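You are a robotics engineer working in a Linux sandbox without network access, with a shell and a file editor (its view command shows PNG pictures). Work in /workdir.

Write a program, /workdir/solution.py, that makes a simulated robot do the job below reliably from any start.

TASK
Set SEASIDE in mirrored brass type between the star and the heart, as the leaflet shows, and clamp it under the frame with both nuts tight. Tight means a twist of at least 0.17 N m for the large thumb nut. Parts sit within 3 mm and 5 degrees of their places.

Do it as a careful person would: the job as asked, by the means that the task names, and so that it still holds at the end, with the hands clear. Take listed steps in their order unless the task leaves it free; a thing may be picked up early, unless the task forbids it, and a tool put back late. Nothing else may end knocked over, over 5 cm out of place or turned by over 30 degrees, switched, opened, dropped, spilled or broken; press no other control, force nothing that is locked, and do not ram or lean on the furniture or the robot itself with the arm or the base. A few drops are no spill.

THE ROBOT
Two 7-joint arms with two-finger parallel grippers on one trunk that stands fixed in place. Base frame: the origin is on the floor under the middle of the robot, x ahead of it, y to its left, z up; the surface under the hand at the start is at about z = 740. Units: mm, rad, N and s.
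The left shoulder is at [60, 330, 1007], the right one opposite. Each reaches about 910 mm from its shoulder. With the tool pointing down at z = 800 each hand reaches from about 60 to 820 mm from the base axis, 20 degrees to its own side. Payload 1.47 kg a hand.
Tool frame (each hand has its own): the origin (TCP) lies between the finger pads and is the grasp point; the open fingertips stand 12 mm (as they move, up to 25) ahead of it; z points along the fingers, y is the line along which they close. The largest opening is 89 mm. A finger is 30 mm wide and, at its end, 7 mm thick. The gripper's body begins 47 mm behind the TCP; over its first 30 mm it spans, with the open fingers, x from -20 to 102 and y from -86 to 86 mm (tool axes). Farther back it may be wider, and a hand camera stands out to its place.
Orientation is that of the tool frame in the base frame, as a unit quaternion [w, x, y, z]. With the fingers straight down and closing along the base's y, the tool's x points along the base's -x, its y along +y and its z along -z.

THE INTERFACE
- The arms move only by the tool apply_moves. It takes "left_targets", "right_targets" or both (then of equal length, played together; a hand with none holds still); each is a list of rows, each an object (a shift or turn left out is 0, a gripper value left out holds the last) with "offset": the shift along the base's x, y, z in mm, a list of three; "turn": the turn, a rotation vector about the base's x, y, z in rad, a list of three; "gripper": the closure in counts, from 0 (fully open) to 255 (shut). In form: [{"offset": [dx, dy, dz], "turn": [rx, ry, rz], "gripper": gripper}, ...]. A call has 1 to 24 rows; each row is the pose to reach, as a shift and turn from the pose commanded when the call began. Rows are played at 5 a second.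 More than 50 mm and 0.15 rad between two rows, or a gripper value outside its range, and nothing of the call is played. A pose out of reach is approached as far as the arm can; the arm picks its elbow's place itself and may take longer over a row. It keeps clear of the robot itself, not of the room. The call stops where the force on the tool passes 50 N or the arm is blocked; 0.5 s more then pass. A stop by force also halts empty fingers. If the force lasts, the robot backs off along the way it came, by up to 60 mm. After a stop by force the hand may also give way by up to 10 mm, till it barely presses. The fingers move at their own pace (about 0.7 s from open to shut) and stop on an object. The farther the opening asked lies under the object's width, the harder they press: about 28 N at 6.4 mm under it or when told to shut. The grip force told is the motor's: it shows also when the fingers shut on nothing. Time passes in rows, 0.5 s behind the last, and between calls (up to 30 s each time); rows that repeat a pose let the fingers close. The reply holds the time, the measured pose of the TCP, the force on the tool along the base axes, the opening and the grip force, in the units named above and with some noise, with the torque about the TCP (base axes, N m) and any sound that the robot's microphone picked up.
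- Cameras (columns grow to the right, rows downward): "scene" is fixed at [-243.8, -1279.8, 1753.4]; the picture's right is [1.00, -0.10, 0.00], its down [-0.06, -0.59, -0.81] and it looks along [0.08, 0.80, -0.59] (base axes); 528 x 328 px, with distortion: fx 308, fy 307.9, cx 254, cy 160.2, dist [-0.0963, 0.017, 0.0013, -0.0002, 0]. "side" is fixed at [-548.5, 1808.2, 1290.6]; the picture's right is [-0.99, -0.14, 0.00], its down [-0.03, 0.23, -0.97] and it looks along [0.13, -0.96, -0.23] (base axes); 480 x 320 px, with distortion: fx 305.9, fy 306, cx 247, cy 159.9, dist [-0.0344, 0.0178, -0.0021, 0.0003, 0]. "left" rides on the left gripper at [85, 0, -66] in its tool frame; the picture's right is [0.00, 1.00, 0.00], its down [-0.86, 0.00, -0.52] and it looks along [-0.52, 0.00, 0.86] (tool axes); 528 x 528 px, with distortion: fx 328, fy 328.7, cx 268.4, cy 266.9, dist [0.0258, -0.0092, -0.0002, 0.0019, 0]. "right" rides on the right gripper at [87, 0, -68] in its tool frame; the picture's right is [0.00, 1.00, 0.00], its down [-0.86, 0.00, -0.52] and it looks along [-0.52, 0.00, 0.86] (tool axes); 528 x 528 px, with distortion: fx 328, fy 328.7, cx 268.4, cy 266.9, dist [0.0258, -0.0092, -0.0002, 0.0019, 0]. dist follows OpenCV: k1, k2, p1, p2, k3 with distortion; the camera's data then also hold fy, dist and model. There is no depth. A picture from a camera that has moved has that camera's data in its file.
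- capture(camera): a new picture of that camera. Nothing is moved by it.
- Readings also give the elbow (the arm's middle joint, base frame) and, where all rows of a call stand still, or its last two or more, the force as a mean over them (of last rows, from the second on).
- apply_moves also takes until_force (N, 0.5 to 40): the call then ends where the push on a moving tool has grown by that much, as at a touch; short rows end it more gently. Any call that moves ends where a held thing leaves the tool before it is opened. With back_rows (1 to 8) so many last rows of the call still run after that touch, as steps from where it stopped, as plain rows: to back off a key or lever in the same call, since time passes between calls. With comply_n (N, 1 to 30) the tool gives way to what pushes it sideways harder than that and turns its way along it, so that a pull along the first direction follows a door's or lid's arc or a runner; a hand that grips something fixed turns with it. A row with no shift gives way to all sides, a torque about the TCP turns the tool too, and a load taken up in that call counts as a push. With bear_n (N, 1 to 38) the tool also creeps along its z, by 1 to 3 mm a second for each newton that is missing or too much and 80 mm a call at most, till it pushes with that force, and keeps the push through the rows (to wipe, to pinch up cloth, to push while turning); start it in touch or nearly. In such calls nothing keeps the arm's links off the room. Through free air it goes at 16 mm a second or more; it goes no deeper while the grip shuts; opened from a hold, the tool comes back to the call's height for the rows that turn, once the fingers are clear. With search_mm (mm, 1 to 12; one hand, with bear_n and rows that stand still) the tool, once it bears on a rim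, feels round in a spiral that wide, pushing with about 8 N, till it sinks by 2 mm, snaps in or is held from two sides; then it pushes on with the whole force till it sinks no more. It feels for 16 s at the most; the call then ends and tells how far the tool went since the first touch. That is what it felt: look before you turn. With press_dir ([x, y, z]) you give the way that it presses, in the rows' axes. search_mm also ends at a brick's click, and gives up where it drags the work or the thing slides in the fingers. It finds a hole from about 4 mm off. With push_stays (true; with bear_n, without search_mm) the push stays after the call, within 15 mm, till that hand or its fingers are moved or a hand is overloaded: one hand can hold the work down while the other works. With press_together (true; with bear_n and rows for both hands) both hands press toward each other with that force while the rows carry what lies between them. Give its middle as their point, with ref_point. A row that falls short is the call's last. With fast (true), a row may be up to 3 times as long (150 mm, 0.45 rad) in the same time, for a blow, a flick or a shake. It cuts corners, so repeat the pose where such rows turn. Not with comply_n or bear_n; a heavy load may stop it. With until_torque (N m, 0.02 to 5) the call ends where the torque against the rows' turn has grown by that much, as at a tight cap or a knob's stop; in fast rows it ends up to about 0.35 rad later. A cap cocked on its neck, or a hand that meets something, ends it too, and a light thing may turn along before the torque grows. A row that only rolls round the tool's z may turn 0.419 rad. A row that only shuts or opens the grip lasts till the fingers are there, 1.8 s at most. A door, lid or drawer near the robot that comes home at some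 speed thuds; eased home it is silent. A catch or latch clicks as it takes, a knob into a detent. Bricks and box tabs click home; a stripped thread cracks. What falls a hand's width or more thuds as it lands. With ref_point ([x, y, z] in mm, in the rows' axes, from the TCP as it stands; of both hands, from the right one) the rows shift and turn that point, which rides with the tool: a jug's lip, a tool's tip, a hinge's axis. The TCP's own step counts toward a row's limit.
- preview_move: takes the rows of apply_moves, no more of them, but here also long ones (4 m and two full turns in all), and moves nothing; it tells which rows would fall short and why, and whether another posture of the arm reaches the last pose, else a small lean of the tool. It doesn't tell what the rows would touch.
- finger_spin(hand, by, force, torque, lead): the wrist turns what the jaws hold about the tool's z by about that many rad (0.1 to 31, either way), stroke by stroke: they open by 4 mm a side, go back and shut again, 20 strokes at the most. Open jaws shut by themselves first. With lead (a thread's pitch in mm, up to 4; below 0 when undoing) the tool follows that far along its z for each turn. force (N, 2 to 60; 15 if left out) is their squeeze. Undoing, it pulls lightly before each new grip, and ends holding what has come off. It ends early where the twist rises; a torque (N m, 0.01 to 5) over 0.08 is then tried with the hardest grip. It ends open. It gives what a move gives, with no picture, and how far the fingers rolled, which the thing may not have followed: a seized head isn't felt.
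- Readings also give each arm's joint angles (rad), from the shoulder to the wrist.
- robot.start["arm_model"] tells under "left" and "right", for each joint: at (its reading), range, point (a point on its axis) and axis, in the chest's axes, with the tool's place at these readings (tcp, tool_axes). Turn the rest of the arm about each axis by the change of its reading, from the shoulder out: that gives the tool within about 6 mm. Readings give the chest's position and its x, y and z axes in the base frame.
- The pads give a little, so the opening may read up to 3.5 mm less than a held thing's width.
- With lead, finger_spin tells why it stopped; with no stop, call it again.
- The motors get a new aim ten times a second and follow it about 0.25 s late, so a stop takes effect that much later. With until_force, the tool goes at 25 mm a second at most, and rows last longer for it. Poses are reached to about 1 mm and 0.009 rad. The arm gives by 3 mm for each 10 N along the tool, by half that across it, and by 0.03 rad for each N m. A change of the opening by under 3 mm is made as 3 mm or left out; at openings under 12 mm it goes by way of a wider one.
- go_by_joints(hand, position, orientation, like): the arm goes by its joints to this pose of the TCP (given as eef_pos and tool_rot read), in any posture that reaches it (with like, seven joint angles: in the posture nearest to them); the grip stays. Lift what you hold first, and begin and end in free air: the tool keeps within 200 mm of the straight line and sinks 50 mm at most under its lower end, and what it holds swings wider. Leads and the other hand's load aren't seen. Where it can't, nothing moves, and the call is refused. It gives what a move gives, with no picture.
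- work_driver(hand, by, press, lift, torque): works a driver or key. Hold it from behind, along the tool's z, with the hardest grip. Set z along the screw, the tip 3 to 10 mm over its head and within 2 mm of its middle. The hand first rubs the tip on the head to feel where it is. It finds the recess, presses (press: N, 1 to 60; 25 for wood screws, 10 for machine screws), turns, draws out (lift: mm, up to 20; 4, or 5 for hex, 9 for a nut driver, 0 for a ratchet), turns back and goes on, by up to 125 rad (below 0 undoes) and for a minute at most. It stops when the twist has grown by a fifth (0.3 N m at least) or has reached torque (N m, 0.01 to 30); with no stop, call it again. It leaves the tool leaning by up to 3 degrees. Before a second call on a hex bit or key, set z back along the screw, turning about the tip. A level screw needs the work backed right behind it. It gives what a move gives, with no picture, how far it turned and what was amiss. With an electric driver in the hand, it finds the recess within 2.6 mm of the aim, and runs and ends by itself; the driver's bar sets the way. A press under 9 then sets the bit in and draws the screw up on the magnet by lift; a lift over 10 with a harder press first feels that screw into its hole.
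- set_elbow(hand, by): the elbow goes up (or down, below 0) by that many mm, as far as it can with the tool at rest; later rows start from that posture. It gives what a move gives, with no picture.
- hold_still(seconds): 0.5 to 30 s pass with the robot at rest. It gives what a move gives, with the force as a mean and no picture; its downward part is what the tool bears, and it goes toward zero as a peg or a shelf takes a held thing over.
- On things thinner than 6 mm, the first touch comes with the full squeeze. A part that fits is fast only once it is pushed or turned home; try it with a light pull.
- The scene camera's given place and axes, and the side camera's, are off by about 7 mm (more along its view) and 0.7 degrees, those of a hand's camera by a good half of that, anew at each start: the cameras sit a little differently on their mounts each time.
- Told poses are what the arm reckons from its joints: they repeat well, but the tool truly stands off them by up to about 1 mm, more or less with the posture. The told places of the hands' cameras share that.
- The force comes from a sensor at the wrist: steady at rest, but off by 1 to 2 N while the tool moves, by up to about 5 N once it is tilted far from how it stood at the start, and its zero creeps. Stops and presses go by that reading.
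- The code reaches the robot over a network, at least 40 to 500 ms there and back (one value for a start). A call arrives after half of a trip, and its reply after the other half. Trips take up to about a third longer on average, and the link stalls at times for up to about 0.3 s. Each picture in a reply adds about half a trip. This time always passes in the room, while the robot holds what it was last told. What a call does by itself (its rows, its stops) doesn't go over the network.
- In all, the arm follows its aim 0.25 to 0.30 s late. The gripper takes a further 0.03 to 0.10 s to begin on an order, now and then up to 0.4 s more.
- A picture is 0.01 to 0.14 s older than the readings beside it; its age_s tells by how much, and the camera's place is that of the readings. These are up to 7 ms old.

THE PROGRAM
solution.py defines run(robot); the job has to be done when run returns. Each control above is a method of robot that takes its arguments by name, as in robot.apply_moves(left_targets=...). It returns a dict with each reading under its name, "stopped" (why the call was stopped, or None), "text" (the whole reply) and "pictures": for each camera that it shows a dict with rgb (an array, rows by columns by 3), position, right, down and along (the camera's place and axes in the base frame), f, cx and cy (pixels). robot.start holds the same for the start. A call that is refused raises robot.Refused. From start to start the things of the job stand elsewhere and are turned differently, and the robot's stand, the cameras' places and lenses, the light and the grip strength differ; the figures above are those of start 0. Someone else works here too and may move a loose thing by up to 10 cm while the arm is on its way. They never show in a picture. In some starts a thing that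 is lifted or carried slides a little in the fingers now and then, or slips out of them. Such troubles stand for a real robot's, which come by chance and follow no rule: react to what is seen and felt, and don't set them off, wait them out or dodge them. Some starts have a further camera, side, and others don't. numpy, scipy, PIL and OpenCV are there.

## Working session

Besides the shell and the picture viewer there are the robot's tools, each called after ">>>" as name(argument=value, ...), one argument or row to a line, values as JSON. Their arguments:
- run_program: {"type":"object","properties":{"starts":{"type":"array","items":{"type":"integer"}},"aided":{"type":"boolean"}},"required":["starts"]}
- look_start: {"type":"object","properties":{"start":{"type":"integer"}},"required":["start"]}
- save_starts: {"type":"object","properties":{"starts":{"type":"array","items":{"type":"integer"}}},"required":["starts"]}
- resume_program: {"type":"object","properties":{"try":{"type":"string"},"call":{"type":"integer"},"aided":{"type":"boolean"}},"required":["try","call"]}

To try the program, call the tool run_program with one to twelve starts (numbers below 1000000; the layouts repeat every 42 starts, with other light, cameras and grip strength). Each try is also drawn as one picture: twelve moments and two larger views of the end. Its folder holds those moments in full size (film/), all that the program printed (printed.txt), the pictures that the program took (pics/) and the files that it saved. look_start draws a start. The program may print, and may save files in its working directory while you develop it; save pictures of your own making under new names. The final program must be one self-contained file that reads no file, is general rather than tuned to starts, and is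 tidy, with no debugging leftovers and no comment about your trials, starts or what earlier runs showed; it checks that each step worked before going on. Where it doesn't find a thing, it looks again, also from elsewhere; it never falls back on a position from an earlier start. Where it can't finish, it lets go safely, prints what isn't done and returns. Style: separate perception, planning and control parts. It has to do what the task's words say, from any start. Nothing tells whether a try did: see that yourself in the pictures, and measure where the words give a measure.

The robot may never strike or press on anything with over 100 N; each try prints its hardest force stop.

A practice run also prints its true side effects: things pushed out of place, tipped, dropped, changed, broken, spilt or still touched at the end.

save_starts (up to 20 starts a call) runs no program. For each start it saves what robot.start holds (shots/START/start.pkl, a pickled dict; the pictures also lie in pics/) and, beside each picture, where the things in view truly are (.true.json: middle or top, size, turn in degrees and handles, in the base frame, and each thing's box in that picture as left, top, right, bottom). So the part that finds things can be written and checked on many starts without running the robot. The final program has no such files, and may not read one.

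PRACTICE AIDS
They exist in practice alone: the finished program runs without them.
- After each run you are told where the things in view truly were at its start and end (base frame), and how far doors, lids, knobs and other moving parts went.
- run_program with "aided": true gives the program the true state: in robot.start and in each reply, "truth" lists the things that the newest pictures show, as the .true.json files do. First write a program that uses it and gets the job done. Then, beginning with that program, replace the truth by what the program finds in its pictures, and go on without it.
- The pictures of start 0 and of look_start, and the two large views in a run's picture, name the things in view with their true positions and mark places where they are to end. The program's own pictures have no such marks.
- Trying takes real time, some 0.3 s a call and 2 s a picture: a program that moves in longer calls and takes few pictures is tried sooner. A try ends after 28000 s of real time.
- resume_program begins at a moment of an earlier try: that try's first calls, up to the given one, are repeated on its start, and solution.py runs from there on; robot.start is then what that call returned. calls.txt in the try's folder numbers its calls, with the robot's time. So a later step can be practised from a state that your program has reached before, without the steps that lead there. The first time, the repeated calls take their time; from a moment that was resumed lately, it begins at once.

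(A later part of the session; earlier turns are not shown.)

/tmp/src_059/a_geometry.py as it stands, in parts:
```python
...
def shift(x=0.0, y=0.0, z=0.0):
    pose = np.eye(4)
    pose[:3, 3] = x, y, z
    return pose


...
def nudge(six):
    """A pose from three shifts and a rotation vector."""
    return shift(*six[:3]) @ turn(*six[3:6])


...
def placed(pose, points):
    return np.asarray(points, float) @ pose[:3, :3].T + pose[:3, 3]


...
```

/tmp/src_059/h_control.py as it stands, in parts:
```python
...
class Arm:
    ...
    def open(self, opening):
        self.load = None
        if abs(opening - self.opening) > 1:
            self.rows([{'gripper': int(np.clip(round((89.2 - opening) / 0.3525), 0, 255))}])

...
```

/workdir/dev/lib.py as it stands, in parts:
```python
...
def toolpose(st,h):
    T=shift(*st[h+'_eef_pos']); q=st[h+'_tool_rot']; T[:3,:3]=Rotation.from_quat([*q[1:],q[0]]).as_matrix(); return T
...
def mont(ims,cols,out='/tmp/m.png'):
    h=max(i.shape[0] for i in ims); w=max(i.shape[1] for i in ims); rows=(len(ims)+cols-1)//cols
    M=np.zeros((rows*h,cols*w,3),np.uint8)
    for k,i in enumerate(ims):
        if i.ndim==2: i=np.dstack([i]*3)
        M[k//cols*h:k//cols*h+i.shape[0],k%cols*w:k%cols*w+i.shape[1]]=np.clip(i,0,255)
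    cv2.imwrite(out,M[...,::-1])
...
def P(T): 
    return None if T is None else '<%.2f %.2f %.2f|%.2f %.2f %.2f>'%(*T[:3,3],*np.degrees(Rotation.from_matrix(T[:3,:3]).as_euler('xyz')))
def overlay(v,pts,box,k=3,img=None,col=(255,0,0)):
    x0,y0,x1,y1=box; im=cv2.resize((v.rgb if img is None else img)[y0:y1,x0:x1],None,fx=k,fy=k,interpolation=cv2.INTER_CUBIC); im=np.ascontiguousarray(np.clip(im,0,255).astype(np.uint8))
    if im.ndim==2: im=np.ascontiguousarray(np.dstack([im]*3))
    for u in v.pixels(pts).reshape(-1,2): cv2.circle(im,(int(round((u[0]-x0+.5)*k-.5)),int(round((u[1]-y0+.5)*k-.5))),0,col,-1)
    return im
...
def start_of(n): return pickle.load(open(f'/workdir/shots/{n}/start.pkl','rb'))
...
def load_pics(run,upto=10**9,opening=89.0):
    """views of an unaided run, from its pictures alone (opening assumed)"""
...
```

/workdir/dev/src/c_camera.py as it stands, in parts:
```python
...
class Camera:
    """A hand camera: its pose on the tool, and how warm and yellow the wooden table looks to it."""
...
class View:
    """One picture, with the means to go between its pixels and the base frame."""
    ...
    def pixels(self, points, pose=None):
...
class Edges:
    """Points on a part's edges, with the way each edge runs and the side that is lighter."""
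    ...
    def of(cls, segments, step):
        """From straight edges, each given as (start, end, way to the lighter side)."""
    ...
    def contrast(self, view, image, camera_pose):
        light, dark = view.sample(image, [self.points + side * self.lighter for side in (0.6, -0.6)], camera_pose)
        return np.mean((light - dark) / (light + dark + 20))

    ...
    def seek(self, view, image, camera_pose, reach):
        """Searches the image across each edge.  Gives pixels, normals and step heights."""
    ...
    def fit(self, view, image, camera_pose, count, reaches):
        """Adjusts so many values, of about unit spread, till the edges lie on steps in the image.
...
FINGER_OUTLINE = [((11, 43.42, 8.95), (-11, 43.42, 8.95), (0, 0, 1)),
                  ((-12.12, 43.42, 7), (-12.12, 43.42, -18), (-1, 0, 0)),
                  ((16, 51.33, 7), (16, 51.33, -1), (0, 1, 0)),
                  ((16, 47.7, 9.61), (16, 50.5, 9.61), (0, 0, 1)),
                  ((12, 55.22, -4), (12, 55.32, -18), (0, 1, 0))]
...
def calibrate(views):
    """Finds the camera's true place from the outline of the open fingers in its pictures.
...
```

View /tmp/m.png

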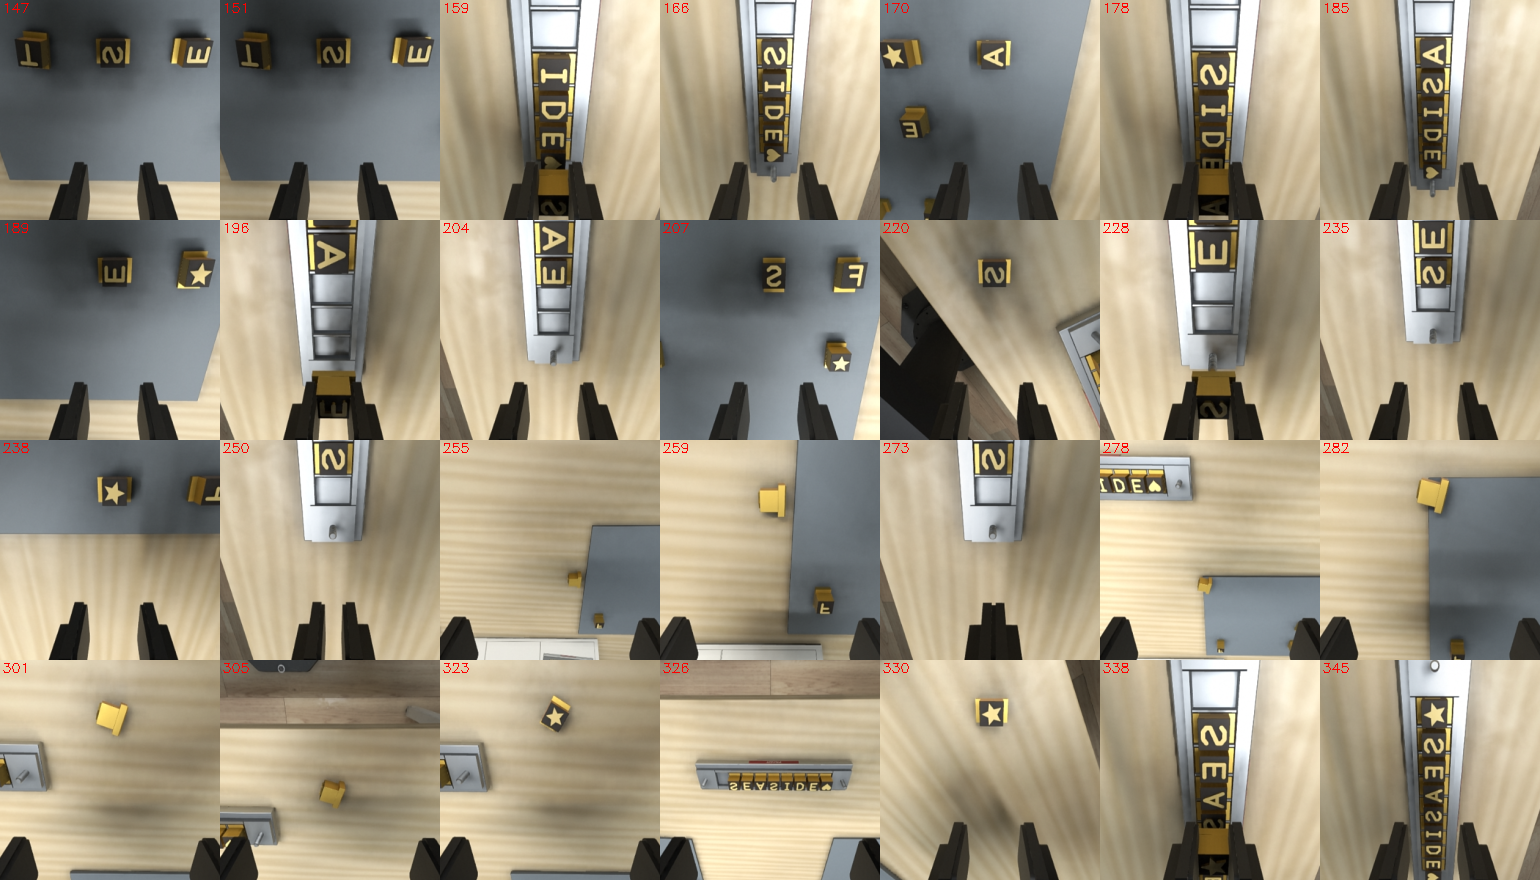

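>>> run_program(
  starts=[624,625,626,627,628,629,630,631,632,633,634,635],
)

```text
start 624: the program ran to its end; ended at 919 s after 507 calls; force stops 0; side effects: none; picture: runs/061_start624/film.png
truly, at the start (base frame, mm): type holder middle [639.0, -133.0, 760.0], turned 7.0 degrees; star type middle [662.0, 118.0, 760.0], turned -90.0 degrees; letter s type middle [734.0, 178.0, 760.0], turned 90.0 degrees; letter e type middle [606.0, 301.0, 760.0], turned 159.0 degrees; letter a type middle [590.0, 118.0, 760.0], turned -90.0 degrees; letter s type middle [662.0, 238.0, 760.0], turned 0.0 degrees; letter i type middle [590.0, 238.0, 760.0], turned -96.0 degrees; letter d type middle [730.0, 227.0, 760.0], turned -143.0 degrees; letter e type middle [662.0, 178.0, 760.0], turned -180.0 degrees; heart type middle [605.0, 167.0, 760.0], turned 9.0 degrees; clamp frame middle [706.0, -411.0, 759.0], turned -89.0 degrees; large thumb nut middle [604.0, -343.0, 758.0], turned -89.0 degrees; large thumb nut middle [601.0, -400.0, 758.0], turned -119.0 degrees; letter t type middle [662.0, 298.0, 760.0], turned 85.0 degrees; type board middle [660.0, 220.0, 744.0], turned -90.0 degrees; letter r type middle [734.0, 298.0, 760.0], turned -90.0 degrees
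truly, at the end (base frame, mm): type holder middle [401.0, -5.0, 760.0], turned 89.0 degrees; star type middle [402.0, 80.0, 766.0], turned 90.0 degrees; letter a type middle [401.0, 16.0, 766.0], turned 89.0 degrees; letter s type middle [402.0, 58.0, 766.0], turned -90.0 degrees; letter e type middle [401.0, 37.0, 766.0], turned 89.0 degrees; clamp frame middle [402.0, -6.0, 763.0], turned -91.0 degrees; large thumb nut middle [402.0, 107.0, 777.0], turned -116.0 degrees; large thumb nut middle [400.0, -117.0, 777.0], turned -145.0 degrees; eyelet tin middle [565.0, -625.0, 755.0], turned -84.0 degrees; red tape gun middle [449.0, -727.0, 769.0], turned 0.0 degrees; clamp board middle [651.0, -412.0, 748.0], turned -89.0 degrees; letter t type middle [662.0, 298.0, 760.0], turned 85.0 degrees
Trying again to set type 3 (D), because a part slipped out of the left hand.
Trying again to set type 7 (E), because a part slipped out of the left hand.
Trying again to set type 9 (star), because the left hand missed its grip.
Trying again to set type 9 (star), because a part slipped out of the left hand.
SEASIDE is set and clamped.

start 625: the program ran to its end; ended at 934 s after 477 calls; force stops 0; side effects: none; picture: runs/061_start625/film.png
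truly, at the start (base frame, mm): type holder middle [581.0, -108.0, 760.0], turned -153.0 degrees; star type middle [612.0, 118.0, 760.0], turned -90.0 degrees; letter s type middle [684.0, 178.0, 760.0], turned 90.0 degrees; letter e type middle [540.0, 298.0, 760.0], turned -82.0 degrees; letter a type middle [540.0, 118.0, 760.0], turned -90.0 degrees; letter s type middle [602.0, 248.0, 760.0], turned 113.0 degrees; letter i type middle [540.0, 238.0, 760.0], turned -96.0 degrees; letter d type middle [684.0, 238.0, 760.0], turned 90.0 degrees; letter e type middle [612.0, 178.0, 760.0], turned -180.0 degrees; heart type middle [540.0, 178.0, 760.0], turned -85.0 degrees; clamp frame middle [652.0, -408.0, 759.0], turned -94.0 degrees; large thumb nut middle [558.0, -330.0, 758.0], turned -94.0 degrees; large thumb nut middle [542.0, -395.0, 758.0], turned -37.0 degrees; clamp board middle [597.0, -404.0, 748.0], turned -94.0 degrees; type board middle [610.0, 220.0, 744.0], turned -90.0 degrees; letter t type middle [612.0, 298.0, 760.0], turned 85.0 degrees
truly, at the end (base frame, mm): type holder middle [581.0, -108.0, 760.0], turned -153.0 degrees; star type middle [612.0, 118.0, 760.0], turned -90.0 degrees; letter s type middle [684.0, 178.0, 760.0], turned 90.0 degrees; letter e type middle [540.0, 298.0, 760.0], turned -82.0 degrees; letter a type middle [540.0, 118.0, 760.0], turned -90.0 degrees; letter s type middle [602.0, 248.0, 760.0], turned 113.0 degrees; letter i type middle [540.0, 238.0, 760.0], turned -96.0 degrees; letter d type middle [684.0, 238.0, 760.0], turned 90.0 degrees; letter e type middle [612.0, 178.0, 760.0], turned -180.0 degrees; heart type middle [540.0, 178.0, 760.0], turned -85.0 degrees; clamp frame middle [652.0, -408.0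, 759.0], turned -94.0 degrees; large thumb nut middle [558.0, -330.0, 758.0], turned -94.0 degrees; large thumb nut middle [542.0, -395.0, 758.0], turned -37.0 degrees; eyelet tin middle [515.0, -625.0, 755.0], turned -84.0 degrees; red tape gun middle [399.0, -728.0, 769.0], turned 0.0 degrees; clamp board middle [597.0, -404.0, 748.0], turned -94.0 degrees
Trying again to survey the table, because the left camera does not show the fingers.
Trying again to survey the table, because the left camera does not show the fingers.
Trying again to survey the table, because the left camera does not show the fingers.
Trying again to survey the table, because the left camera does not show the fingers.
Trying again to survey the table, because the left camera does not show the fingers.
Trying again to survey the table, because the left camera does not show the fingers.
Stopped, because the left camera does not show the fingers.
Not done: survey the table; bring the holder within reach; find the front of the holder; set type 1 (heart); set type 2 (E); set type 3 (D); set type 4 (I); set type 5 (S); set type 6 (A); set type 7 (E); set type 8 (S); set type 9 (star); lay the frame; put on the first nut; put on the second nut; screw down the second nut; screw down the first nut; tighten the second nut again; check the finished work; take the hands away

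start 626: the program ran to its end; ended at 864 s after 486 calls; force stops 0; side effects: none; picture: runs/061_start626/film.png
truly, at the start (base frame, mm): type holder middle [684.0, -40.0, 760.0], turned 144.0 degrees; star type middle [712.0, 168.0, 760.0], turned -90.0 degrees; letter s type middle [782.0, 239.0, 760.0], turned 91.0 degrees; letter e type middle [642.0, 332.0, 760.0], turned 51.0 degrees; letter a type middle [640.0, 168.0, 760.0], turned -90.0 degrees; letter i type middle [640.0, 288.0, 760.0], turned -96.0 degrees; letter e type middle [716.0, 244.0, 760.0], turned 73.0 degrees; heart type middle [640.0, 228.0, 760.0], turned -85.0 degrees; clamp frame middle [743.0, -344.0, 759.0], turned -94.0 degrees; large thumb nut middle [648.0, -268.0, 758.0], turned -94.0 degrees; large thumb nut middle [659.0, -339.0, 758.0], turned 14.0 degrees; clamp board middle [689.0, -341.0, 748.0], turned -94.0 degrees
truly, at the end (base frame, mm): type holder middle [402.0, -5.0, 760.0], turned 89.0 degrees; star type middle [403.0, 79.0, 766.0], turned 89.0 degrees; letter s type middle [402.0, 58.0, 766.0], turned 89.0 degrees; letter e type middle [402.0, 37.0, 766.0], turned 89.0 degrees; clamp frame middle [402.0, -6.0, 763.0], turned -91.0 degrees; large thumb nut middle [400.0, -117.0, 777.0], turned -12.0 degrees; red tape gun middle [499.0, -677.0, 769.0], turned 0.0 degrees; eyelet tin middle [615.0, -575.0, 755.0], turned -84.0 degrees; clamp board middle [689.0, -341.0, 748.0], turned -94.0 degrees; brown carton left bottom flap middle [388.0, -850.0, 750.0], turned to 0.0 degrees (shut 90.0, open 0.0)
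truly, parts that move: brown carton left bottom flap turns from 90 (shut) to 0 (open) degrees: 0 at the start, 0 to 0 on the way, 0 at the end
Trying again to set type 9 (star), because a part slipped out of the left hand.
Trying again to set type 9 (star), because a part slipped out of the left hand.
SEASIDE is set and clamped.

start 627: the program ran to its end; ended at 824 s after 482 calls; force stops 0; side effects: none; picture: runs/061_start627/film.png
truly, at the start (base frame, mm): type holder middle [595.0, 27.0, 760.0], turned -4.0 degrees; star type middle [612.0, 218.0, 760.0], turned -90.0 degrees; letter s type middle [684.0, 278.0, 760.0], turned 90.0 degrees; letter e type middle [540.0, 398.0, 760.0], turned -82.0 degrees; letter a type middle [540.0, 218.0, 760.0], turned -90.0 degrees; letter s type middle [612.0, 338.0, 760.0], turned 0.0 degrees; letter i type middle [540.0, 338.0, 760.0], turned -96.0 degrees; letter d type middle [684.0, 338.0, 760.0], turned 90.0 degrees; letter e type middle [612.0, 278.0, 760.0], turned 180.0 degrees; heart type middle [540.0, 278.0, 760.0], turned -85.0 degrees; clamp frame middle [671.0, -289.0, 759.0], turned -89.0 degrees; large thumb nut middle [586.0, -232.0, 758.0], turned -124.0 degrees; large thumb nut middle [574.0, -280.0, 758.0], turned -37.0 degrees; letter t type middle [612.0, 398.0, 760.0], turned 85.0 degrees; type board middle [610.0, 320.0, 744.0], turned -90.0 degrees; letter r type middle [684.0, 398.0, 760.0], turned -90.0 degrees
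truly, at the end (base frame, mm): type holder middle [400.0, 3.0, 760.0], turned 89.0 degrees; star type middle [402.0, 88.0, 766.0], turned 89.0 degrees; letter s type middle [400.0, 4.0, 766.0], turned 89.0 degrees; letter e type middle [401.0, 46.0, 766.0], turned 89.0 degrees; letter a type middle [401.0, 24.0, 766.0], turned 89.0 degrees; letter s type middle [402.0, 66.0, 766.0], turned 89.0 degrees; letter i type middle [400.0, -18.0, 766.0], turned -91.0 degrees; letter d type middle [400.0, -38.0, 766.0], turned 89.0 degrees; letter e type middle [399.0, -60.0, 766.0], turned 89.0 degrees; heart type middle [399.0, -81.0, 766.0], turned 89.0 degrees; clamp frame middle [401.0, 3.0, 763.0], turned -91.0 degrees; large thumb nut middle [402.0, 115.0, 777.0], turned -155.0 degrees; large thumb nut middle [399.0, -109.0, 777.0], turned -65.0 degrees; red tape gun middle [399.0, -628.0, 769.0], turned 0.0 degrees; eyelet tin middle [515.0, -525.0, 755.0], turned -84.0 degrees; letter t type middle [612.0, 398.0, 760.0], turned 85.0 degrees
truly, parts that move: brown carton left wall turns from 90 (shut) to 0 (open) degrees: 2 at the start, 2 to 2 on the way, 2 at the end
Trying again to lay the frame, because the holder is not where it was.
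Trying again to lay the frame, because the holder is not where it was.
SEASIDE is set and clamped.

start 628: the program ran to its end; ended at 719 s after 410 calls; force stops 0; side effects: none; picture: runs/061_start628/film.png
truly, at the start (base frame, mm): type holder middle [624.0, -71.0, 760.0], turned -29.0 degrees; star type middle [661.0, 127.0, 760.0], turned -91.0 degrees; letter s type middle [730.0, 203.0, 760.0], turned 57.0 degrees; letter e type middle [593.0, 308.0, 760.0], turned -83.0 degrees; letter a type middle [589.0, 128.0, 760.0], turned -91.0 degrees; letter s type middle [651.0, 233.0, 760.0], turned 10.0 degrees; letter i type middle [591.0, 248.0, 760.0], turned -97.0 degrees; letter d type middle [735.0, 245.0, 760.0], turned 89.0 degrees; letter e type middle [662.0, 187.0, 760.0], turned 179.0 degrees; heart type middle [590.0, 188.0, 760.0], turned -86.0 degrees; clamp frame middle [707.0, -417.0, 759.0], turned -89.0 degrees; large thumb nut middle [606.0, -348.0, 758.0], turned -89.0 degrees; large thumb nut middle [607.0, -428.0, 758.0], turned -89.0 degrees; letter t type middle [665.0, 307.0, 760.0], turned 84.0 degrees; type board middle [661.0, 229.0, 744.0], turned -91.0 degrees; clamp board middle [652.0, -418.0, 748.0], turned -89.0 degrees
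truly, at the end (base frame, mm): type holder middle [401.0, -6.0, 760.0], turned -90.0 degrees; star type middle [401.0, -91.0, 766.0], turned -90.0 degrees; letter s type middle [402.0, -6.0, 766.0], turned 90.0 degrees; letter e type middle [402.0, 57.0, 766.0], turned -90.0 degrees; letter a type middle [401.0, -27.0, 766.0], turned -90.0 degrees; letter s type middle [401.0, -69.0, 766.0], turned 90.0 degrees; letter i type middle [402.0, 15.0, 766.0], turned -90.0 degrees; letter d type middle [402.0, 36.0, 766.0], turned -90.0 degrees; letter e type middle [401.0, -48.0, 766.0], turned -90.0 degrees; heart type middle [402.0, 78.0, 766.0], turned -90.0 degrees; clamp frame middle [401.0, -7.0, 763.0], turned -90.0 degrees; large thumb nut middle [401.0, -118.0, 777.0], turned -117.0 degrees; large thumb nut middle [402.0, 106.0, 777.0], turned -114.0 degrees; eyelet tin middle [565.0, -625.0, 755.0], turned -84.0 degrees; red tape gun middle [449.0, -727.0, 769.0], turned 0.0 degrees; clamp board middle [652.0, -418.0, 748.0], turned -89.0 degrees
SEASIDE is set and clamped.

start 629: the program ran to its end; ended at 855 s after 452 calls; force stops 0; side effects: none; picture: runs/061_start629/film.png
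truly, at the start (base frame, mm): type holder middle [619.0, -91.0, 760.0], turned 54.0 degrees; star type middle [607.0, 132.0, 760.0], turned 11.0 degrees; letter s type middle [668.0, 193.0, 760.0], turned 116.0 degrees; letter e type middle [540.0, 298.0, 760.0], turned -82.0 degrees; letter a type middle [540.0, 118.0, 760.0], turned -90.0 degrees; letter s type middle [612.0, 238.0, 760.0], turned 0.0 degrees; letter i type middle [540.0, 238.0, 760.0], turned -96.0 degrees; letter d type middle [684.0, 238.0, 760.0], turned 90.0 degrees; letter e type middle [609.0, 188.0, 760.0], turned -155.0 degrees; heart type middle [540.0, 178.0, 760.0], turned -85.0 degrees; clamp frame middle [643.0, -372.0, 756.0], turned -102.0 degrees; large thumb nut middle [541.0, -302.0, 758.0], turned 131.0 degrees; large thumb nut middle [564.0, -390.0, 758.0], turned -87.0 degrees; letter t type middle [612.0, 298.0, 760.0], turned 85.0 degrees; letter r type middle [684.0, 298.0, 760.0], turned -90.0 degrees; type board middle [610.0, 220.0, 744.0], turned -90.0 degrees
truly, at the end (base frame, mm): type holder middle [401.0, -6.0, 760.0], turned 90.0 degrees; star type middle [401.0, 79.0, 766.0], turned 89.0 degrees; letter s type middle [401.0, -6.0, 766.0], turned 90.0 degrees; letter e type middle [401.0, 37.0, 766.0], turned 90.0 degrees; letter s type middle [401.0, 57.0, 766.0], turned -90.0 degrees; letter e type middle [400.0, -69.0, 766.0], turned 90.0 degrees; clamp frame middle [402.0, -6.0, 763.0], turned -90.0 degrees; large thumb nut middle [400.0, -118.0, 777.0], turned 108.0 degrees; large thumb nut middle [402.0, 106.0, 777.0], turned -112.0 degrees; eyelet tin middle [515.0, -625.0, 755.0], turned -84.0 degrees; red tape gun middle [399.0, -728.0, 769.0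], turned 0.0 degrees; clamp board middle [608.0, -377.0, 748.0], turned -87.0 degrees; letter t type middle [612.0, 298.0, 760.0], turned 85.0 degrees; type board middle [610.0, 220.0, 744.0], turned -90.0 degrees; letter r type middle [684.0, 298.0, 760.0], turned -90.0 degrees
Trying again to set type 9 (star), because a part slipped out of the left hand.
SEASIDE is set and clamped.

start 630: the program ran to its end; ended at 1114 s after 547 calls; force stops 0; side effects: none; picture: runs/061_start630/film.png
truly, at the start (base frame, mm): type holder middle [599.0, 31.0, 760.0], turned 44.0 degrees; star type middle [612.0, 218.0, 760.0], turned -90.0 degrees; letter s type middle [684.0, 278.0, 760.0], turned 90.0 degrees; letter e type middle [540.0, 398.0, 760.0], turned -82.0 degrees; letter a type middle [540.0, 218.0, 760.0], turned -90.0 degrees; letter s type middle [612.0, 338.0, 760.0], turned 0.0 degrees; letter i type middle [540.0, 338.0, 760.0], turned -96.0 degrees; letter d type middle [700.0, 338.0, 760.0], turned -30.0 degrees; letter e type middle [612.0, 278.0, 760.0], turned -180.0 degrees; heart type middle [540.0, 278.0, 760.0], turned -85.0 degrees; clamp frame middle [667.0, -290.0, 756.0], turned -111.0 degrees; large thumb nut middle [574.0, -247.0, 758.0], turned -77.0 degrees; large thumb nut middle [567.0, -316.0, 758.0], turned -91.0 degrees; clamp board middle [612.0, -307.0, 748.0], turned -91.0 degrees; type board middle [610.0, 320.0, 744.0], turned -90.0 degrees; letter t type middle [612.0, 398.0, 760.0], turned 85.0 degrees
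truly, at the end (base frame, mm): type holder middle [400.0, 4.0, 760.0], turned 87.0 degrees; star type middle [404.0, 87.0, 766.0], turned 87.0 degrees; letter s type middle [400.0, 4.0, 766.0], turned 87.0 degrees; letter e type middle [402.0, 46.0, 766.0], turned 87.0 degrees; letter a type middle [401.0, 25.0, 766.0], turned 87.0 degrees; letter s type middle [403.0, 67.0, 766.0], turned 87.0 degrees; letter i type middle [399.0, -17.0, 766.0], turned -93.0 degrees; letter d type middle [398.0, -38.0, 766.0], turned 87.0 degrees; letter e type middle [397.0, -59.0, 766.0], turned 87.0 degrees; heart type middle [396.0, -81.0, 766.0], turned 88.0 degrees; clamp frame middle [401.0, 3.0, 763.0], turned -93.0 degrees; red tape gun middle [399.0, -628.0, 769.0], turned 0.0 degrees; eyelet tin middle [515.0, -525.0, 755.0], turned -84.0 degrees; letter t type middle [612.0, 398.0, 760.0], turned 85.0 degrees; type board middle [610.0, 320.0, 744.0], turned -90.0 degrees; clamp board middle [612.0, -307.0, 748.0], turned -91.0 degrees
Trying again to set type 4 (I), because a part slipped out of the left hand.
Trying again to set type 7 (E), because a part slipped out of the left hand.
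Trying again to set type 7 (E), because a part slipped out of the left hand.
Trying again to set type 8 (S), because a part slipped out of the left hand.
SEASIDE is set and clamped.

start 631: the program ran to its end; ended at 708 s after 417 calls; force stops 0; side effects: none; picture: runs/061_start631/film.png
truly, at the start (base frame, mm): type holder middle [575.0, -133.0, 760.0], turned -14.0 degrees; star type middle [612.0, 118.0, 760.0], turned -90.0 degrees; letter s type middle [684.0, 178.0, 760.0], turned 90.0 degrees; letter e type middle [540.0, 298.0, 760.0], turned -82.0 degrees; letter a type middle [540.0, 118.0, 760.0], turned -90.0 degrees; letter s type middle [612.0, 238.0, 760.0], turned 0.0 degrees; letter i type middle [540.0, 238.0, 760.0], turned -96.0 degrees; letter d type middle [689.0, 256.0, 760.0], turned -129.0 degrees; letter e type middle [612.0, 178.0, 760.0], turned -180.0 degrees; heart type middle [540.0, 178.0, 760.0], turned -85.0 degrees; clamp frame middle [661.0, -385.0, 756.0], turned -66.0 degrees; large thumb nut middle [544.0, -320.0, 758.0], turned -91.0 degrees; large thumb nut middle [543.0, -400.0, 758.0], turned -91.0 degrees; type board middle [610.0, 220.0, 744.0], turned -90.0 degrees; letter t type middle [612.0, 298.0, 760.0], turned 85.0 degrees; letter f type middle [684.0, 118.0, 760.0], turned -90.0 degrees
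truly, at the end (base frame, mm): type holder middle [402.0, -5.0, 760.0], turned -91.0 degrees; star type middle [401.0, -89.0, 766.0], turned -91.0 degrees; letter s type middle [402.0, -5.0, 766.0], turned 89.0 degrees; letter e type middle [403.0, 58.0, 766.0], turned -90.0 degrees; letter a type middle [402.0, -25.0, 766.0], turned -91.0 degrees; letter s type middle [401.0, -68.0, 766.0], turned 90.0 degrees; letter i type middle [402.0, 16.0, 766.0], turned -91.0 degrees; letter d type middle [403.0, 37.0, 766.0], turned -91.0 degrees; letter e type middle [401.0, -46.0, 766.0], turned -91.0 degrees; heart type middle [403.0, 80.0, 766.0], turned -91.0 degrees; clamp frame middle [402.0, -5.0, 763.0], turned -91.0 degrees; large thumb nut middle [401.0, -117.0, 777.0], turned -125.0 degrees; eyelet tin middle [515.0, -625.0, 755.0], turned -84.0 degrees; red tape gun middle [399.0, -728.0, 769.0], turned 0.0 degrees; clamp board middle [588.0, -391.0, 748.0], turned -91.0 degrees; letter t type middle [612.0, 298.0, 760.0], turned 85.0 degrees
SEASIDE is set and clamped.

start 632: the program ran to its end; ended at 779 s after 439 calls; force stops 0; side effects: none; picture: runs/061_start632/film.png
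truly, at the start (base frame, mm): type holder middle [611.0, -126.0, 760.0], turned 22.0 degrees; star type middle [612.0, 118.0, 760.0], turned -90.0 degrees; letter s type middle [674.0, 184.0, 760.0], turned -79.0 degrees; letter e type middle [540.0, 298.0, 760.0], turned -82.0 degrees; letter a type middle [540.0, 118.0, 760.0], turned -90.0 degrees; letter s type middle [623.0, 224.0, 760.0], turned -108.0 degrees; letter i type middle [540.0, 238.0, 760.0], turned -96.0 degrees; letter d type middle [684.0, 238.0, 760.0], turned 90.0 degrees; letter e type middle [612.0, 178.0, 760.0], turned -180.0 degrees; heart type middle [540.0, 178.0, 760.0], turned -85.0 degrees; clamp frame middle [662.0, -381.0, 759.0], turned -89.0 degrees; large thumb nut middle [560.0, -313.0, 758.0], turned -89.0 degrees; large thumb nut middle [544.0, -361.0, 758.0], turned 9.0 degrees; letter t type middle [612.0, 298.0, 760.0], turned 85.0 degrees; type board middle [610.0, 220.0, 744.0], turned -90.0 degrees; letter r type middle [684.0, 298.0, 760.0], turned -90.0 degrees
truly, at the end (base frame, mm): type holder middle [400.0, -3.0, 760.0], turned 90.0 degrees; star type middle [400.0, 82.0, 766.0], turned 90.0 degrees; letter s type middle [401.0, -2.0, 766.0], turned -90.0 degrees; letter e type middle [400.0, 40.0, 766.0], turned 90.0 degrees; letter a type middle [401.0, 19.0, 766.0], turned 90.0 degrees; letter s type middle [401.0, 60.0, 766.0], turned -90.0 degrees; letter i type middle [401.0, -24.0, 766.0], turned -90.0 degrees; letter d type middle [400.0, -44.0, 766.0], turned 90.0 degrees; letter e type middle [400.0, -65.0, 766.0], turned 90.0 degrees; heart type middle [400.0, -87.0, 766.0], turned 90.0 degrees; clamp frame middle [401.0, -3.0, 763.0], turned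 -90.0 degrees; large thumb nut middle [401.0, 109.0, 777.0], turned -120.0 degrees; large thumb nut middle [400.0, -115.0, 777.0], turned -19.0 degrees; eyelet tin middle [515.0, -625.0, 755.0], turned -84.0 degrees; red tape gun middle [399.0, -728.0, 769.0], turned 0.0 degrees; clamp board middle [607.0, -382.0, 748.0], turned -89.0 degrees
Trying again to set type 1 (heart), because the left hand missed its grip.
SEASIDE is set and clamped.

start 633: the program ran to its end; ended at 760 s after 409 calls; force stops 0; side effects: none; picture: runs/061_start633/film.png
truly, at the start (base frame, mm): type holder middle [613.0, -85.0, 760.0], turned -60.0 degrees; star type middle [662.0, 118.0, 760.0], turned -90.0 degrees; letter s type middle [734.0, 178.0, 760.0], turned 90.0 degrees; letter e type middle [594.0, 288.0, 760.0], turned 135.0 degrees; letter a type middle [590.0, 118.0, 760.0], turned -90.0 degrees; letter s type middle [675.0, 241.0, 760.0], turned -26.0 degrees; letter i type middle [590.0, 238.0, 760.0], turned -96.0 degrees; letter d type middle [749.0, 228.0, 760.0], turned 7.0 degrees; letter e type middle [662.0, 178.0, 760.0], turned -180.0 degrees; heart type middle [607.0, 185.0, 760.0], turned -152.0 degrees; clamp frame middle [711.0, -376.0, 759.0], turned -91.0 degrees; large thumb nut middle [612.0, -305.0, 758.0], turned -91.0 degrees; large thumb nut middle [593.0, -351.0, 758.0], turned -2.0 degrees; type board middle [660.0, 220.0, 744.0], turned -90.0 degrees; letter t type middle [662.0, 298.0, 760.0], turned 85.0 degrees; letter f type middle [734.0, 118.0, 760.0], turned -90.0 degrees
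truly, at the end (base frame, mm): type holder middle [401.0, -6.0, 760.0], turned -90.0 degrees; star type middle [401.0, -91.0, 766.0], turned -90.0 degrees; letter s type middle [401.0, -6.0, 766.0], turned 90.0 degrees; letter e type middle [401.0, -48.0, 766.0], turned -90.0 degrees; letter a type middle [401.0, -27.0, 766.0], turned -90.0 degrees; letter s type middle [400.0, -69.0, 766.0], turned -90.0 degrees; letter i type middle [401.0, 15.0, 766.0], turned -90.0 degrees; letter d type middle [401.0, 36.0, 766.0], turned -90.0 degrees; letter e type middle [401.0, 57.0, 766.0], turned -90.0 degrees; heart type middle [401.0, 79.0, 766.0], turned -90.0 degrees; clamp frame middle [401.0, -6.0, 763.0], turned -90.0 degrees; large thumb nut middle [400.0, -118.0, 777.0], turned -118.0 degrees; large thumb nut middle [401.0, 106.0, 777.0], turned -26.0 degrees; eyelet tin middle [565.0, -625.0, 755.0], turned -84.0 degrees; red tape gun middle [449.0, -727.0, 769.0], turned 0.0 degrees; clamp board middle [656.0, -375.0, 748.0], turned -91.0 degrees
SEASIDE is set and clamped.

start 634: the program ran to its end; ended at 805 s after 411 calls; force stops 0; side effects: none; picture: runs/061_start634/film.png
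truly, at the start (base frame, mm): type holder middle [582.0, -24.0, 760.0], turned -34.0 degrees; star type middle [612.0, 168.0, 760.0], turned -90.0 degrees; letter s type middle [684.0, 228.0, 760.0], turned 90.0 degrees; letter e type middle [540.0, 348.0, 760.0], turned -82.0 degrees; letter a type middle [540.0, 168.0, 760.0], turned -90.0 degrees; letter s type middle [601.0, 276.0, 760.0], turned 91.0 degrees; letter i type middle [540.0, 288.0, 760.0], turned -96.0 degrees; letter d type middle [684.0, 288.0, 760.0], turned 90.0 degrees; letter e type middle [612.0, 228.0, 760.0], turned -180.0 degrees; heart type middle [540.0, 228.0, 760.0], turned -85.0 degrees; clamp frame middle [652.0, -368.0, 759.0], turned -98.0 degrees; large thumb nut middle [577.0, -303.0, 758.0], turned -4.0 degrees; large thumb nut middle [551.0, -364.0, 758.0], turned -98.0 degrees; type board middle [610.0, 270.0, 744.0], turned -90.0 degrees; letter t type middle [612.0, 348.0, 760.0], turned 85.0 degrees; letter r type middle [684.0, 348.0, 760.0], turned -90.0 degrees
truly, at the end (base frame, mm): type holder middle [400.0, -7.0, 760.0], turned -91.0 degrees; star type middle [400.0, -90.0, 766.0], turned -91.0 degrees; letter s type middle [400.0, -6.0, 766.0], turned 89.0 degrees; letter e type middle [401.0, 56.0, 766.0], turned -91.0 degrees; letter a type middle [400.0, -27.0, 766.0], turned -91.0 degrees; letter s type middle [400.0, -69.0, 766.0], turned 89.0 degrees; letter i type middle [401.0, 15.0, 766.0], turned -90.0 degrees; letter d type middle [401.0, 35.0, 766.0], turned -91.0 degrees; letter e type middle [400.0, -49.0, 766.0], turned -91.0 degrees; heart type middle [401.0, 77.0, 766.0], turned -91.0 degrees; clamp frame middle [401.0, -7.0, 763.0],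 turned -91.0 degrees; eyelet tin middle [515.0, -575.0, 755.0], turned -84.0 degrees; red tape gun middle [399.0, -678.0, 769.0], turned 0.0 degrees; clamp board middle [597.0, -360.0, 748.0], turned -98.0 degrees; letter t type middle [612.0, 348.0, 760.0], turned 85.0 degrees; type board middle [610.0, 270.0, 744.0], turned -90.0 degrees
SEASIDE is set and clamped.

start 635: the program ran to its end; ended at 728 s after 412 calls; force stops 0; side effects: none; picture: runs/061_start635/film.png
truly, at the start (base frame, mm): type holder middle [605.0, -29.0, 760.0], turned -176.0 degrees; star type middle [662.0, 168.0, 760.0], turned -90.0 degrees; letter s type middle [734.0, 228.0, 760.0], turned 90.0 degrees; letter e type middle [590.0, 348.0, 760.0], turned -82.0 degrees; letter a type middle [571.0, 162.0, 760.0], turned 58.0 degrees; letter s type middle [662.0, 288.0, 760.0], turned 0.0 degrees; letter i type middle [590.0, 288.0, 760.0], turned -96.0 degrees; letter d type middle [734.0, 288.0, 760.0], turned 90.0 degrees; letter e type middle [657.0, 218.0, 760.0], turned -71.0 degrees; heart type middle [590.0, 228.0, 760.0], turned -85.0 degrees; clamp frame middle [722.0, -320.0, 759.0], turned -89.0 degrees; large thumb nut middle [622.0, -251.0, 758.0], turned -89.0 degrees; large thumb nut middle [602.0, -318.0, 758.0], turned -125.0 degrees; type board middle [660.0, 270.0, 744.0], turned -90.0 degrees; letter t type middle [662.0, 348.0, 760.0], turned 85.0 degrees; clamp board middle [667.0, -320.0, 748.0], turned -89.0 degrees
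truly, at the end (base frame, mm): type holder middle [398.0, -5.0, 760.0], turned -90.0 degrees; star type middle [398.0, -90.0, 766.0], turned -90.0 degrees; letter s type middle [399.0, -5.0, 766.0], turned 90.0 degrees; letter e type middle [399.0, 57.0, 766.0], turned -90.0 degrees; letter a type middle [398.0, -26.0, 766.0], turned -90.0 degrees; letter s type middle [398.0, -69.0, 766.0], turned -90.0 degrees; letter i type middle [399.0, 16.0, 766.0], turned -90.0 degrees; letter d type middle [399.0, 36.0, 766.0], turned -90.0 degrees; letter e type middle [398.0, -47.0, 766.0], turned -90.0 degrees; heart type middle [399.0, 78.0, 766.0], turned -90.0 degrees; clamp frame middle [399.0, -5.0, 763.0], turned -90.0 degrees; large thumb nut middle [398.0, -117.0, 777.0], turned -120.0 degrees; large thumb nut middle [399.0, 107.0, 777.0], turned -152.0 degrees; red tape gun middle [449.0, -677.0, 769.0], turned 0.0 degrees; eyelet tin middle [565.0, -575.0, 755.0], turned -84.0 degrees; letter t type middle [662.0, 348.0, 760.0], turned 85.0 degrees
SEASIDE is set and clamped.
```

>>> save_starts(
  starts=[625,627,620],
)

```text
shots/625: start.pkl, pics/000_scene.true.json, pics/000_right.true.json, pics/000_left.true.json, pics/000_side.true.json
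shots/627: start.pkl, pics/000_scene.true.json, pics/000_right.true.json, pics/000_left.true.json, pics/000_side.true.json
shots/620: start.pkl, pics/000_scene.true.json, pics/000_right.true.json, pics/000_left.true.json, pics/000_side.true.json
```

```bash
cd /workdir/dev; cat > /tmp/b.py <<'EOF'
from lib import *
V=load_pics('061_start625',upto=40)
vs=[v for v in V.values() if v.side=='left']
print([v.n for v in vs])
edges = Edges.of([*FINGER_OUTLINE, *(np.array(FINGER_OUTLINE) * (1, -1, 1))], 0.8)
for k in range(2,min(len(vs),8)+1):
    s=calibrate(vs[:k]); c=vs[0].camera; print(k,round(s,3),P(inv(c.told_mount)@c.mount))
v=vs[1]
light=np.max([x.grey for x in vs[:6]],0)
pts=placed(v.tool,edges.points)
mont([overlay(v,pts,(0,280,528,528),k=2),overlay(v,pts,(0,280,528,528),k=2,img=light)],1)
EOF
./py /tmp/b.py
```

```text
[14, 18, 21, 25, 29, 32, 37]
2 0.806 <-1.36 7.03 5.68|-0.39 0.21 -0.04>
3 0.817 <-1.36 7.09 5.59|-0.39 0.21 -0.05>
4 0.817 <-1.36 7.09 5.59|-0.39 0.21 -0.05>
5 0.817 <-1.38 7.06 5.61|-0.41 0.21 -0.06>
6 0.806 <-1.44 7.01 5.70|-0.42 0.22 -0.08>
7 0.806 <-1.44 7.01 5.70|-0.42 0.22 -0.08>
```

View /tmp/m.png

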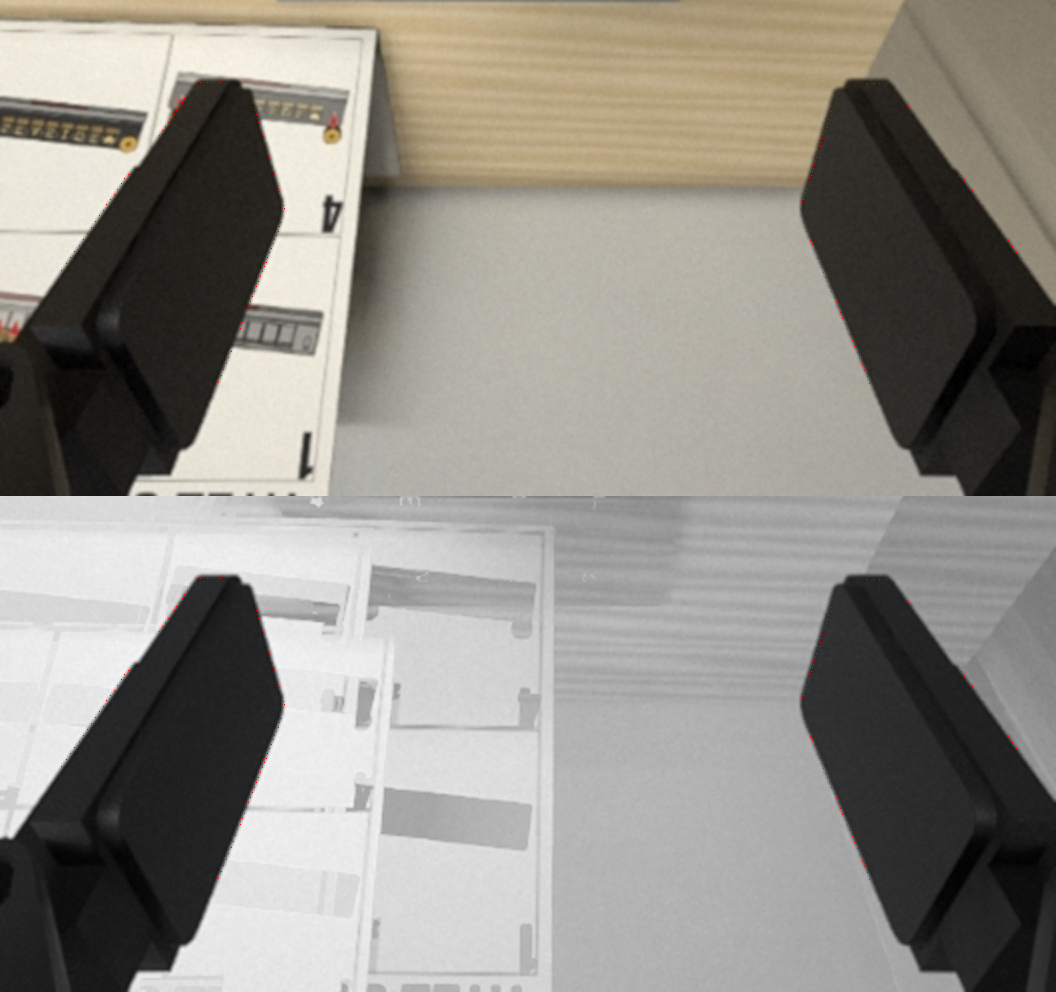

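```bash
cd /workdir/dev; cat > /tmp/b.py <<'EOF'
from lib import *
V=load_pics('061_start625',upto=20)
vs=[v for v in V.values() if v.side=='left']
segs=[*FINGER_OUTLINE, *(np.array(FINGER_OUTLINE) * (1, -1, 1))]
view=vs[-1]; c=view.camera
lightest = np.max([cv2.GaussianBlur(v.grey, (0, 0), 0.5) for v in vs], 0)
def report(mount):
    for s in segs:
        e=Edges.of([s],0.8); f,n,h=e.seek(view,lightest,mount,5); r=((view.pixels(e.points,mount)-f)*n).sum(1)
        print(len(r),'res %.2f..%.2f'%(r.min(),r.max()),'h %.0f'%np.median(h),end=' | ')
    print()
report(c.mount)
edges = Edges.of(segs, 0.8); spread = np.array([3, 3, 6, 0.006, 0.006, 0.006]); mount=c.told_mount
steps = [shift(x, y, z) for x in np.arange(-5, 5.1) for y in np.arange(-6, 6.1) for z in np.arange(-18, 18.1, 2)]
start = max(steps, key=lambda step: edges.contrast(view, lightest, mount @ step)); print(P(start))
steps = [shift(x, y, z) for x in np.arange(-10, 10.1) for y in np.arange(-12, 12.1) for z in np.arange(-18, 18.1, 2)]
start = max(steps, key=lambda step: edges.contrast(view, lightest, mount @ step)); print(P(start))
values, found = edges.fit(view, lightest, lambda v: mount @ start @ nudge(v * spread), 6, (6, 3, 2))
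m=mount @ start @ nudge(values * spread); print(found.mean(),P(inv(mount)@m)); report(m)
EOF
./py /tmp/b.py
```

```text
28 res -1.85..-0.12 h 67 | 32 res -0.18..0.27 h 73 | 11 res -0.57..-0.36 h 59 | 4 res -2.05..-1.85 h 52 | 18 res 0.06..0.29 h 65 | 28 res -1.30..0.31 h 116 | 32 res -0.01..0.42 h 112 | 11 res -0.18..0.39 h 108 | 4 res -2.50..-1.52 h 94 | 18 res 0.26..0.56 h 115 | 
<-1.00 5.00 10.00|0.00 0.00 0.00>
<-1.00 8.00 4.00|0.00 0.00 0.00>
0.9946236559139785 <-1.36 7.70 4.87|-0.23 0.26 0.04>
28 res -0.02..0.94 h 67 | 32 res -0.04..0.41 h 73 | 11 res -0.72..-0.40 h 58 | 4 res -0.07..0.02 h 53 | 18 res 0.09..0.38 h 64 | 28 res -0.18..0.99 h 116 | 32 res 0.04..0.47 h 114 | 11 res -0.14..0.40 h 107 | 4 res -1.04..-0.14 h 93 | 18 res 0.32..0.58 h 116 | 
```

```bash
cd /workdir/dev; cat > /tmp/b.py <<'EOF'
from lib import *
segs=[*FINGER_OUTLINE, *(np.array(FINGER_OUTLINE) * (1, -1, 1))]
edges = Edges.of(segs, 0.8); spread = np.array([3, 3, 6, 0.006, 0.006, 0.006])
coarse=Edges.of(segs, 2.5)
steps = [shift(x, y, z) for x in np.arange(-11, 11.1) for y in np.arange(-13, 13.1) for z in np.arange(-24, 24.1, 3)]
R=[]; t0=time.time()
for n in list(range(400,560)):
    st=start_of(n)
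    for h in ('left','right'):
        p=st['pictures'][h]; T=toolpose(st,h); C=Camera(p,T); view=View(p,C,T,89)
        lightest=cv2.GaussianBlur(view.grey,(0,0),0.5); mount=C.told_mount
        start = max(steps, key=lambda step: coarse.contrast(view, lightest, mount @ step))
        values, found = edges.fit(view, lightest, lambda v: mount @ start @ nudge(v * spread), 6, (6, 3, 2))
        d=start @ nudge(values * spread)
        R.append([n,h=='right',found.mean(),*d[:3,3],*np.degrees(Rotation.from_matrix(d[:3,:3]).as_rotvec())])
R=np.array(R); pickle.dump(R,open('/tmp/mounts.pkl','wb')); print(time.time()-t0)
print('share',np.percentile(R[:,2],[0,1,5,25,50]))
G=R[R[:,2]>0.9]; print(len(G),'mean',G[:,3:].mean(0),'std',G[:,3:].std(0)); print('min',G[:,3:].min(0),'max',G[:,3:].max(0))
for k in (3,4,5):
    o=np.argsort(-abs(G[:,k]))[:6]; print([(int(G[i,0]),'LR'[int(G[i,1])],round(float(G[i,k]),1)) for i in o])
EOF
./py /tmp/b.py
```

```text
232.93049693107605
share [0.66 0.76 0.85 0.9  0.97]
233 mean [-0.09  0.1  -0.26  0.03  0.1  -0.01] std [2.18 2.16 4.59 0.21 0.2  0.22]
min [ -6.04  -4.92 -11.12  -0.54  -0.47  -0.65] max [ 6.9   5.34 10.55  0.51  0.62  0.64]
[(451, 'L', 6.9), (543, 'L', -6.0), (552, 'L', 5.6), (466, 'R', 5.6), (506, 'L', -5.1), (423, 'L', -4.9)]
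[(542, 'L', 5.3), (436, 'L', 5.2), (435, 'L', 5.2), (503, 'R', 5.0), (492, 'R', -4.9), (425, 'R', -4.9)]
[(500, 'L', -11.1), (450, 'R', 10.5), (497, 'L', -10.5), (438, 'L', -10.1), (441, 'L', 10.0), (530, 'L', 10.0)]
```

```bash
cd /workdir; python3 - <<'EOF'
import glob,cv2,numpy as np
d='runs/061_start627'
fs=sorted(glob.glob(d+'/pics/*_right.png')+glob.glob(d+'/pics/*_left.png'),key=lambda s:int(s.split('/')[-1].split('_')[0]))
ns=[int(f.split('/')[-1].split('_')[0]) for f in fs]
k=[i for i,f in enumerate(fs) if 'right' in f and ns[i]>150][0]
ims=[]
for f in fs[k:k+20]:
    im=cv2.resize(cv2.imread(f),(300,300),interpolation=cv2.INTER_AREA); cv2.putText(im,f.split('/')[-1][:-4],(2,12),0,0.45,(0,0,255),1); ims.append(im)
cv2.imwrite('/tmp/m.png',np.vstack([np.hstack(ims[i:i+5]) for i in range(0,20,5)]))
EOF
```

```text
(no output)
```

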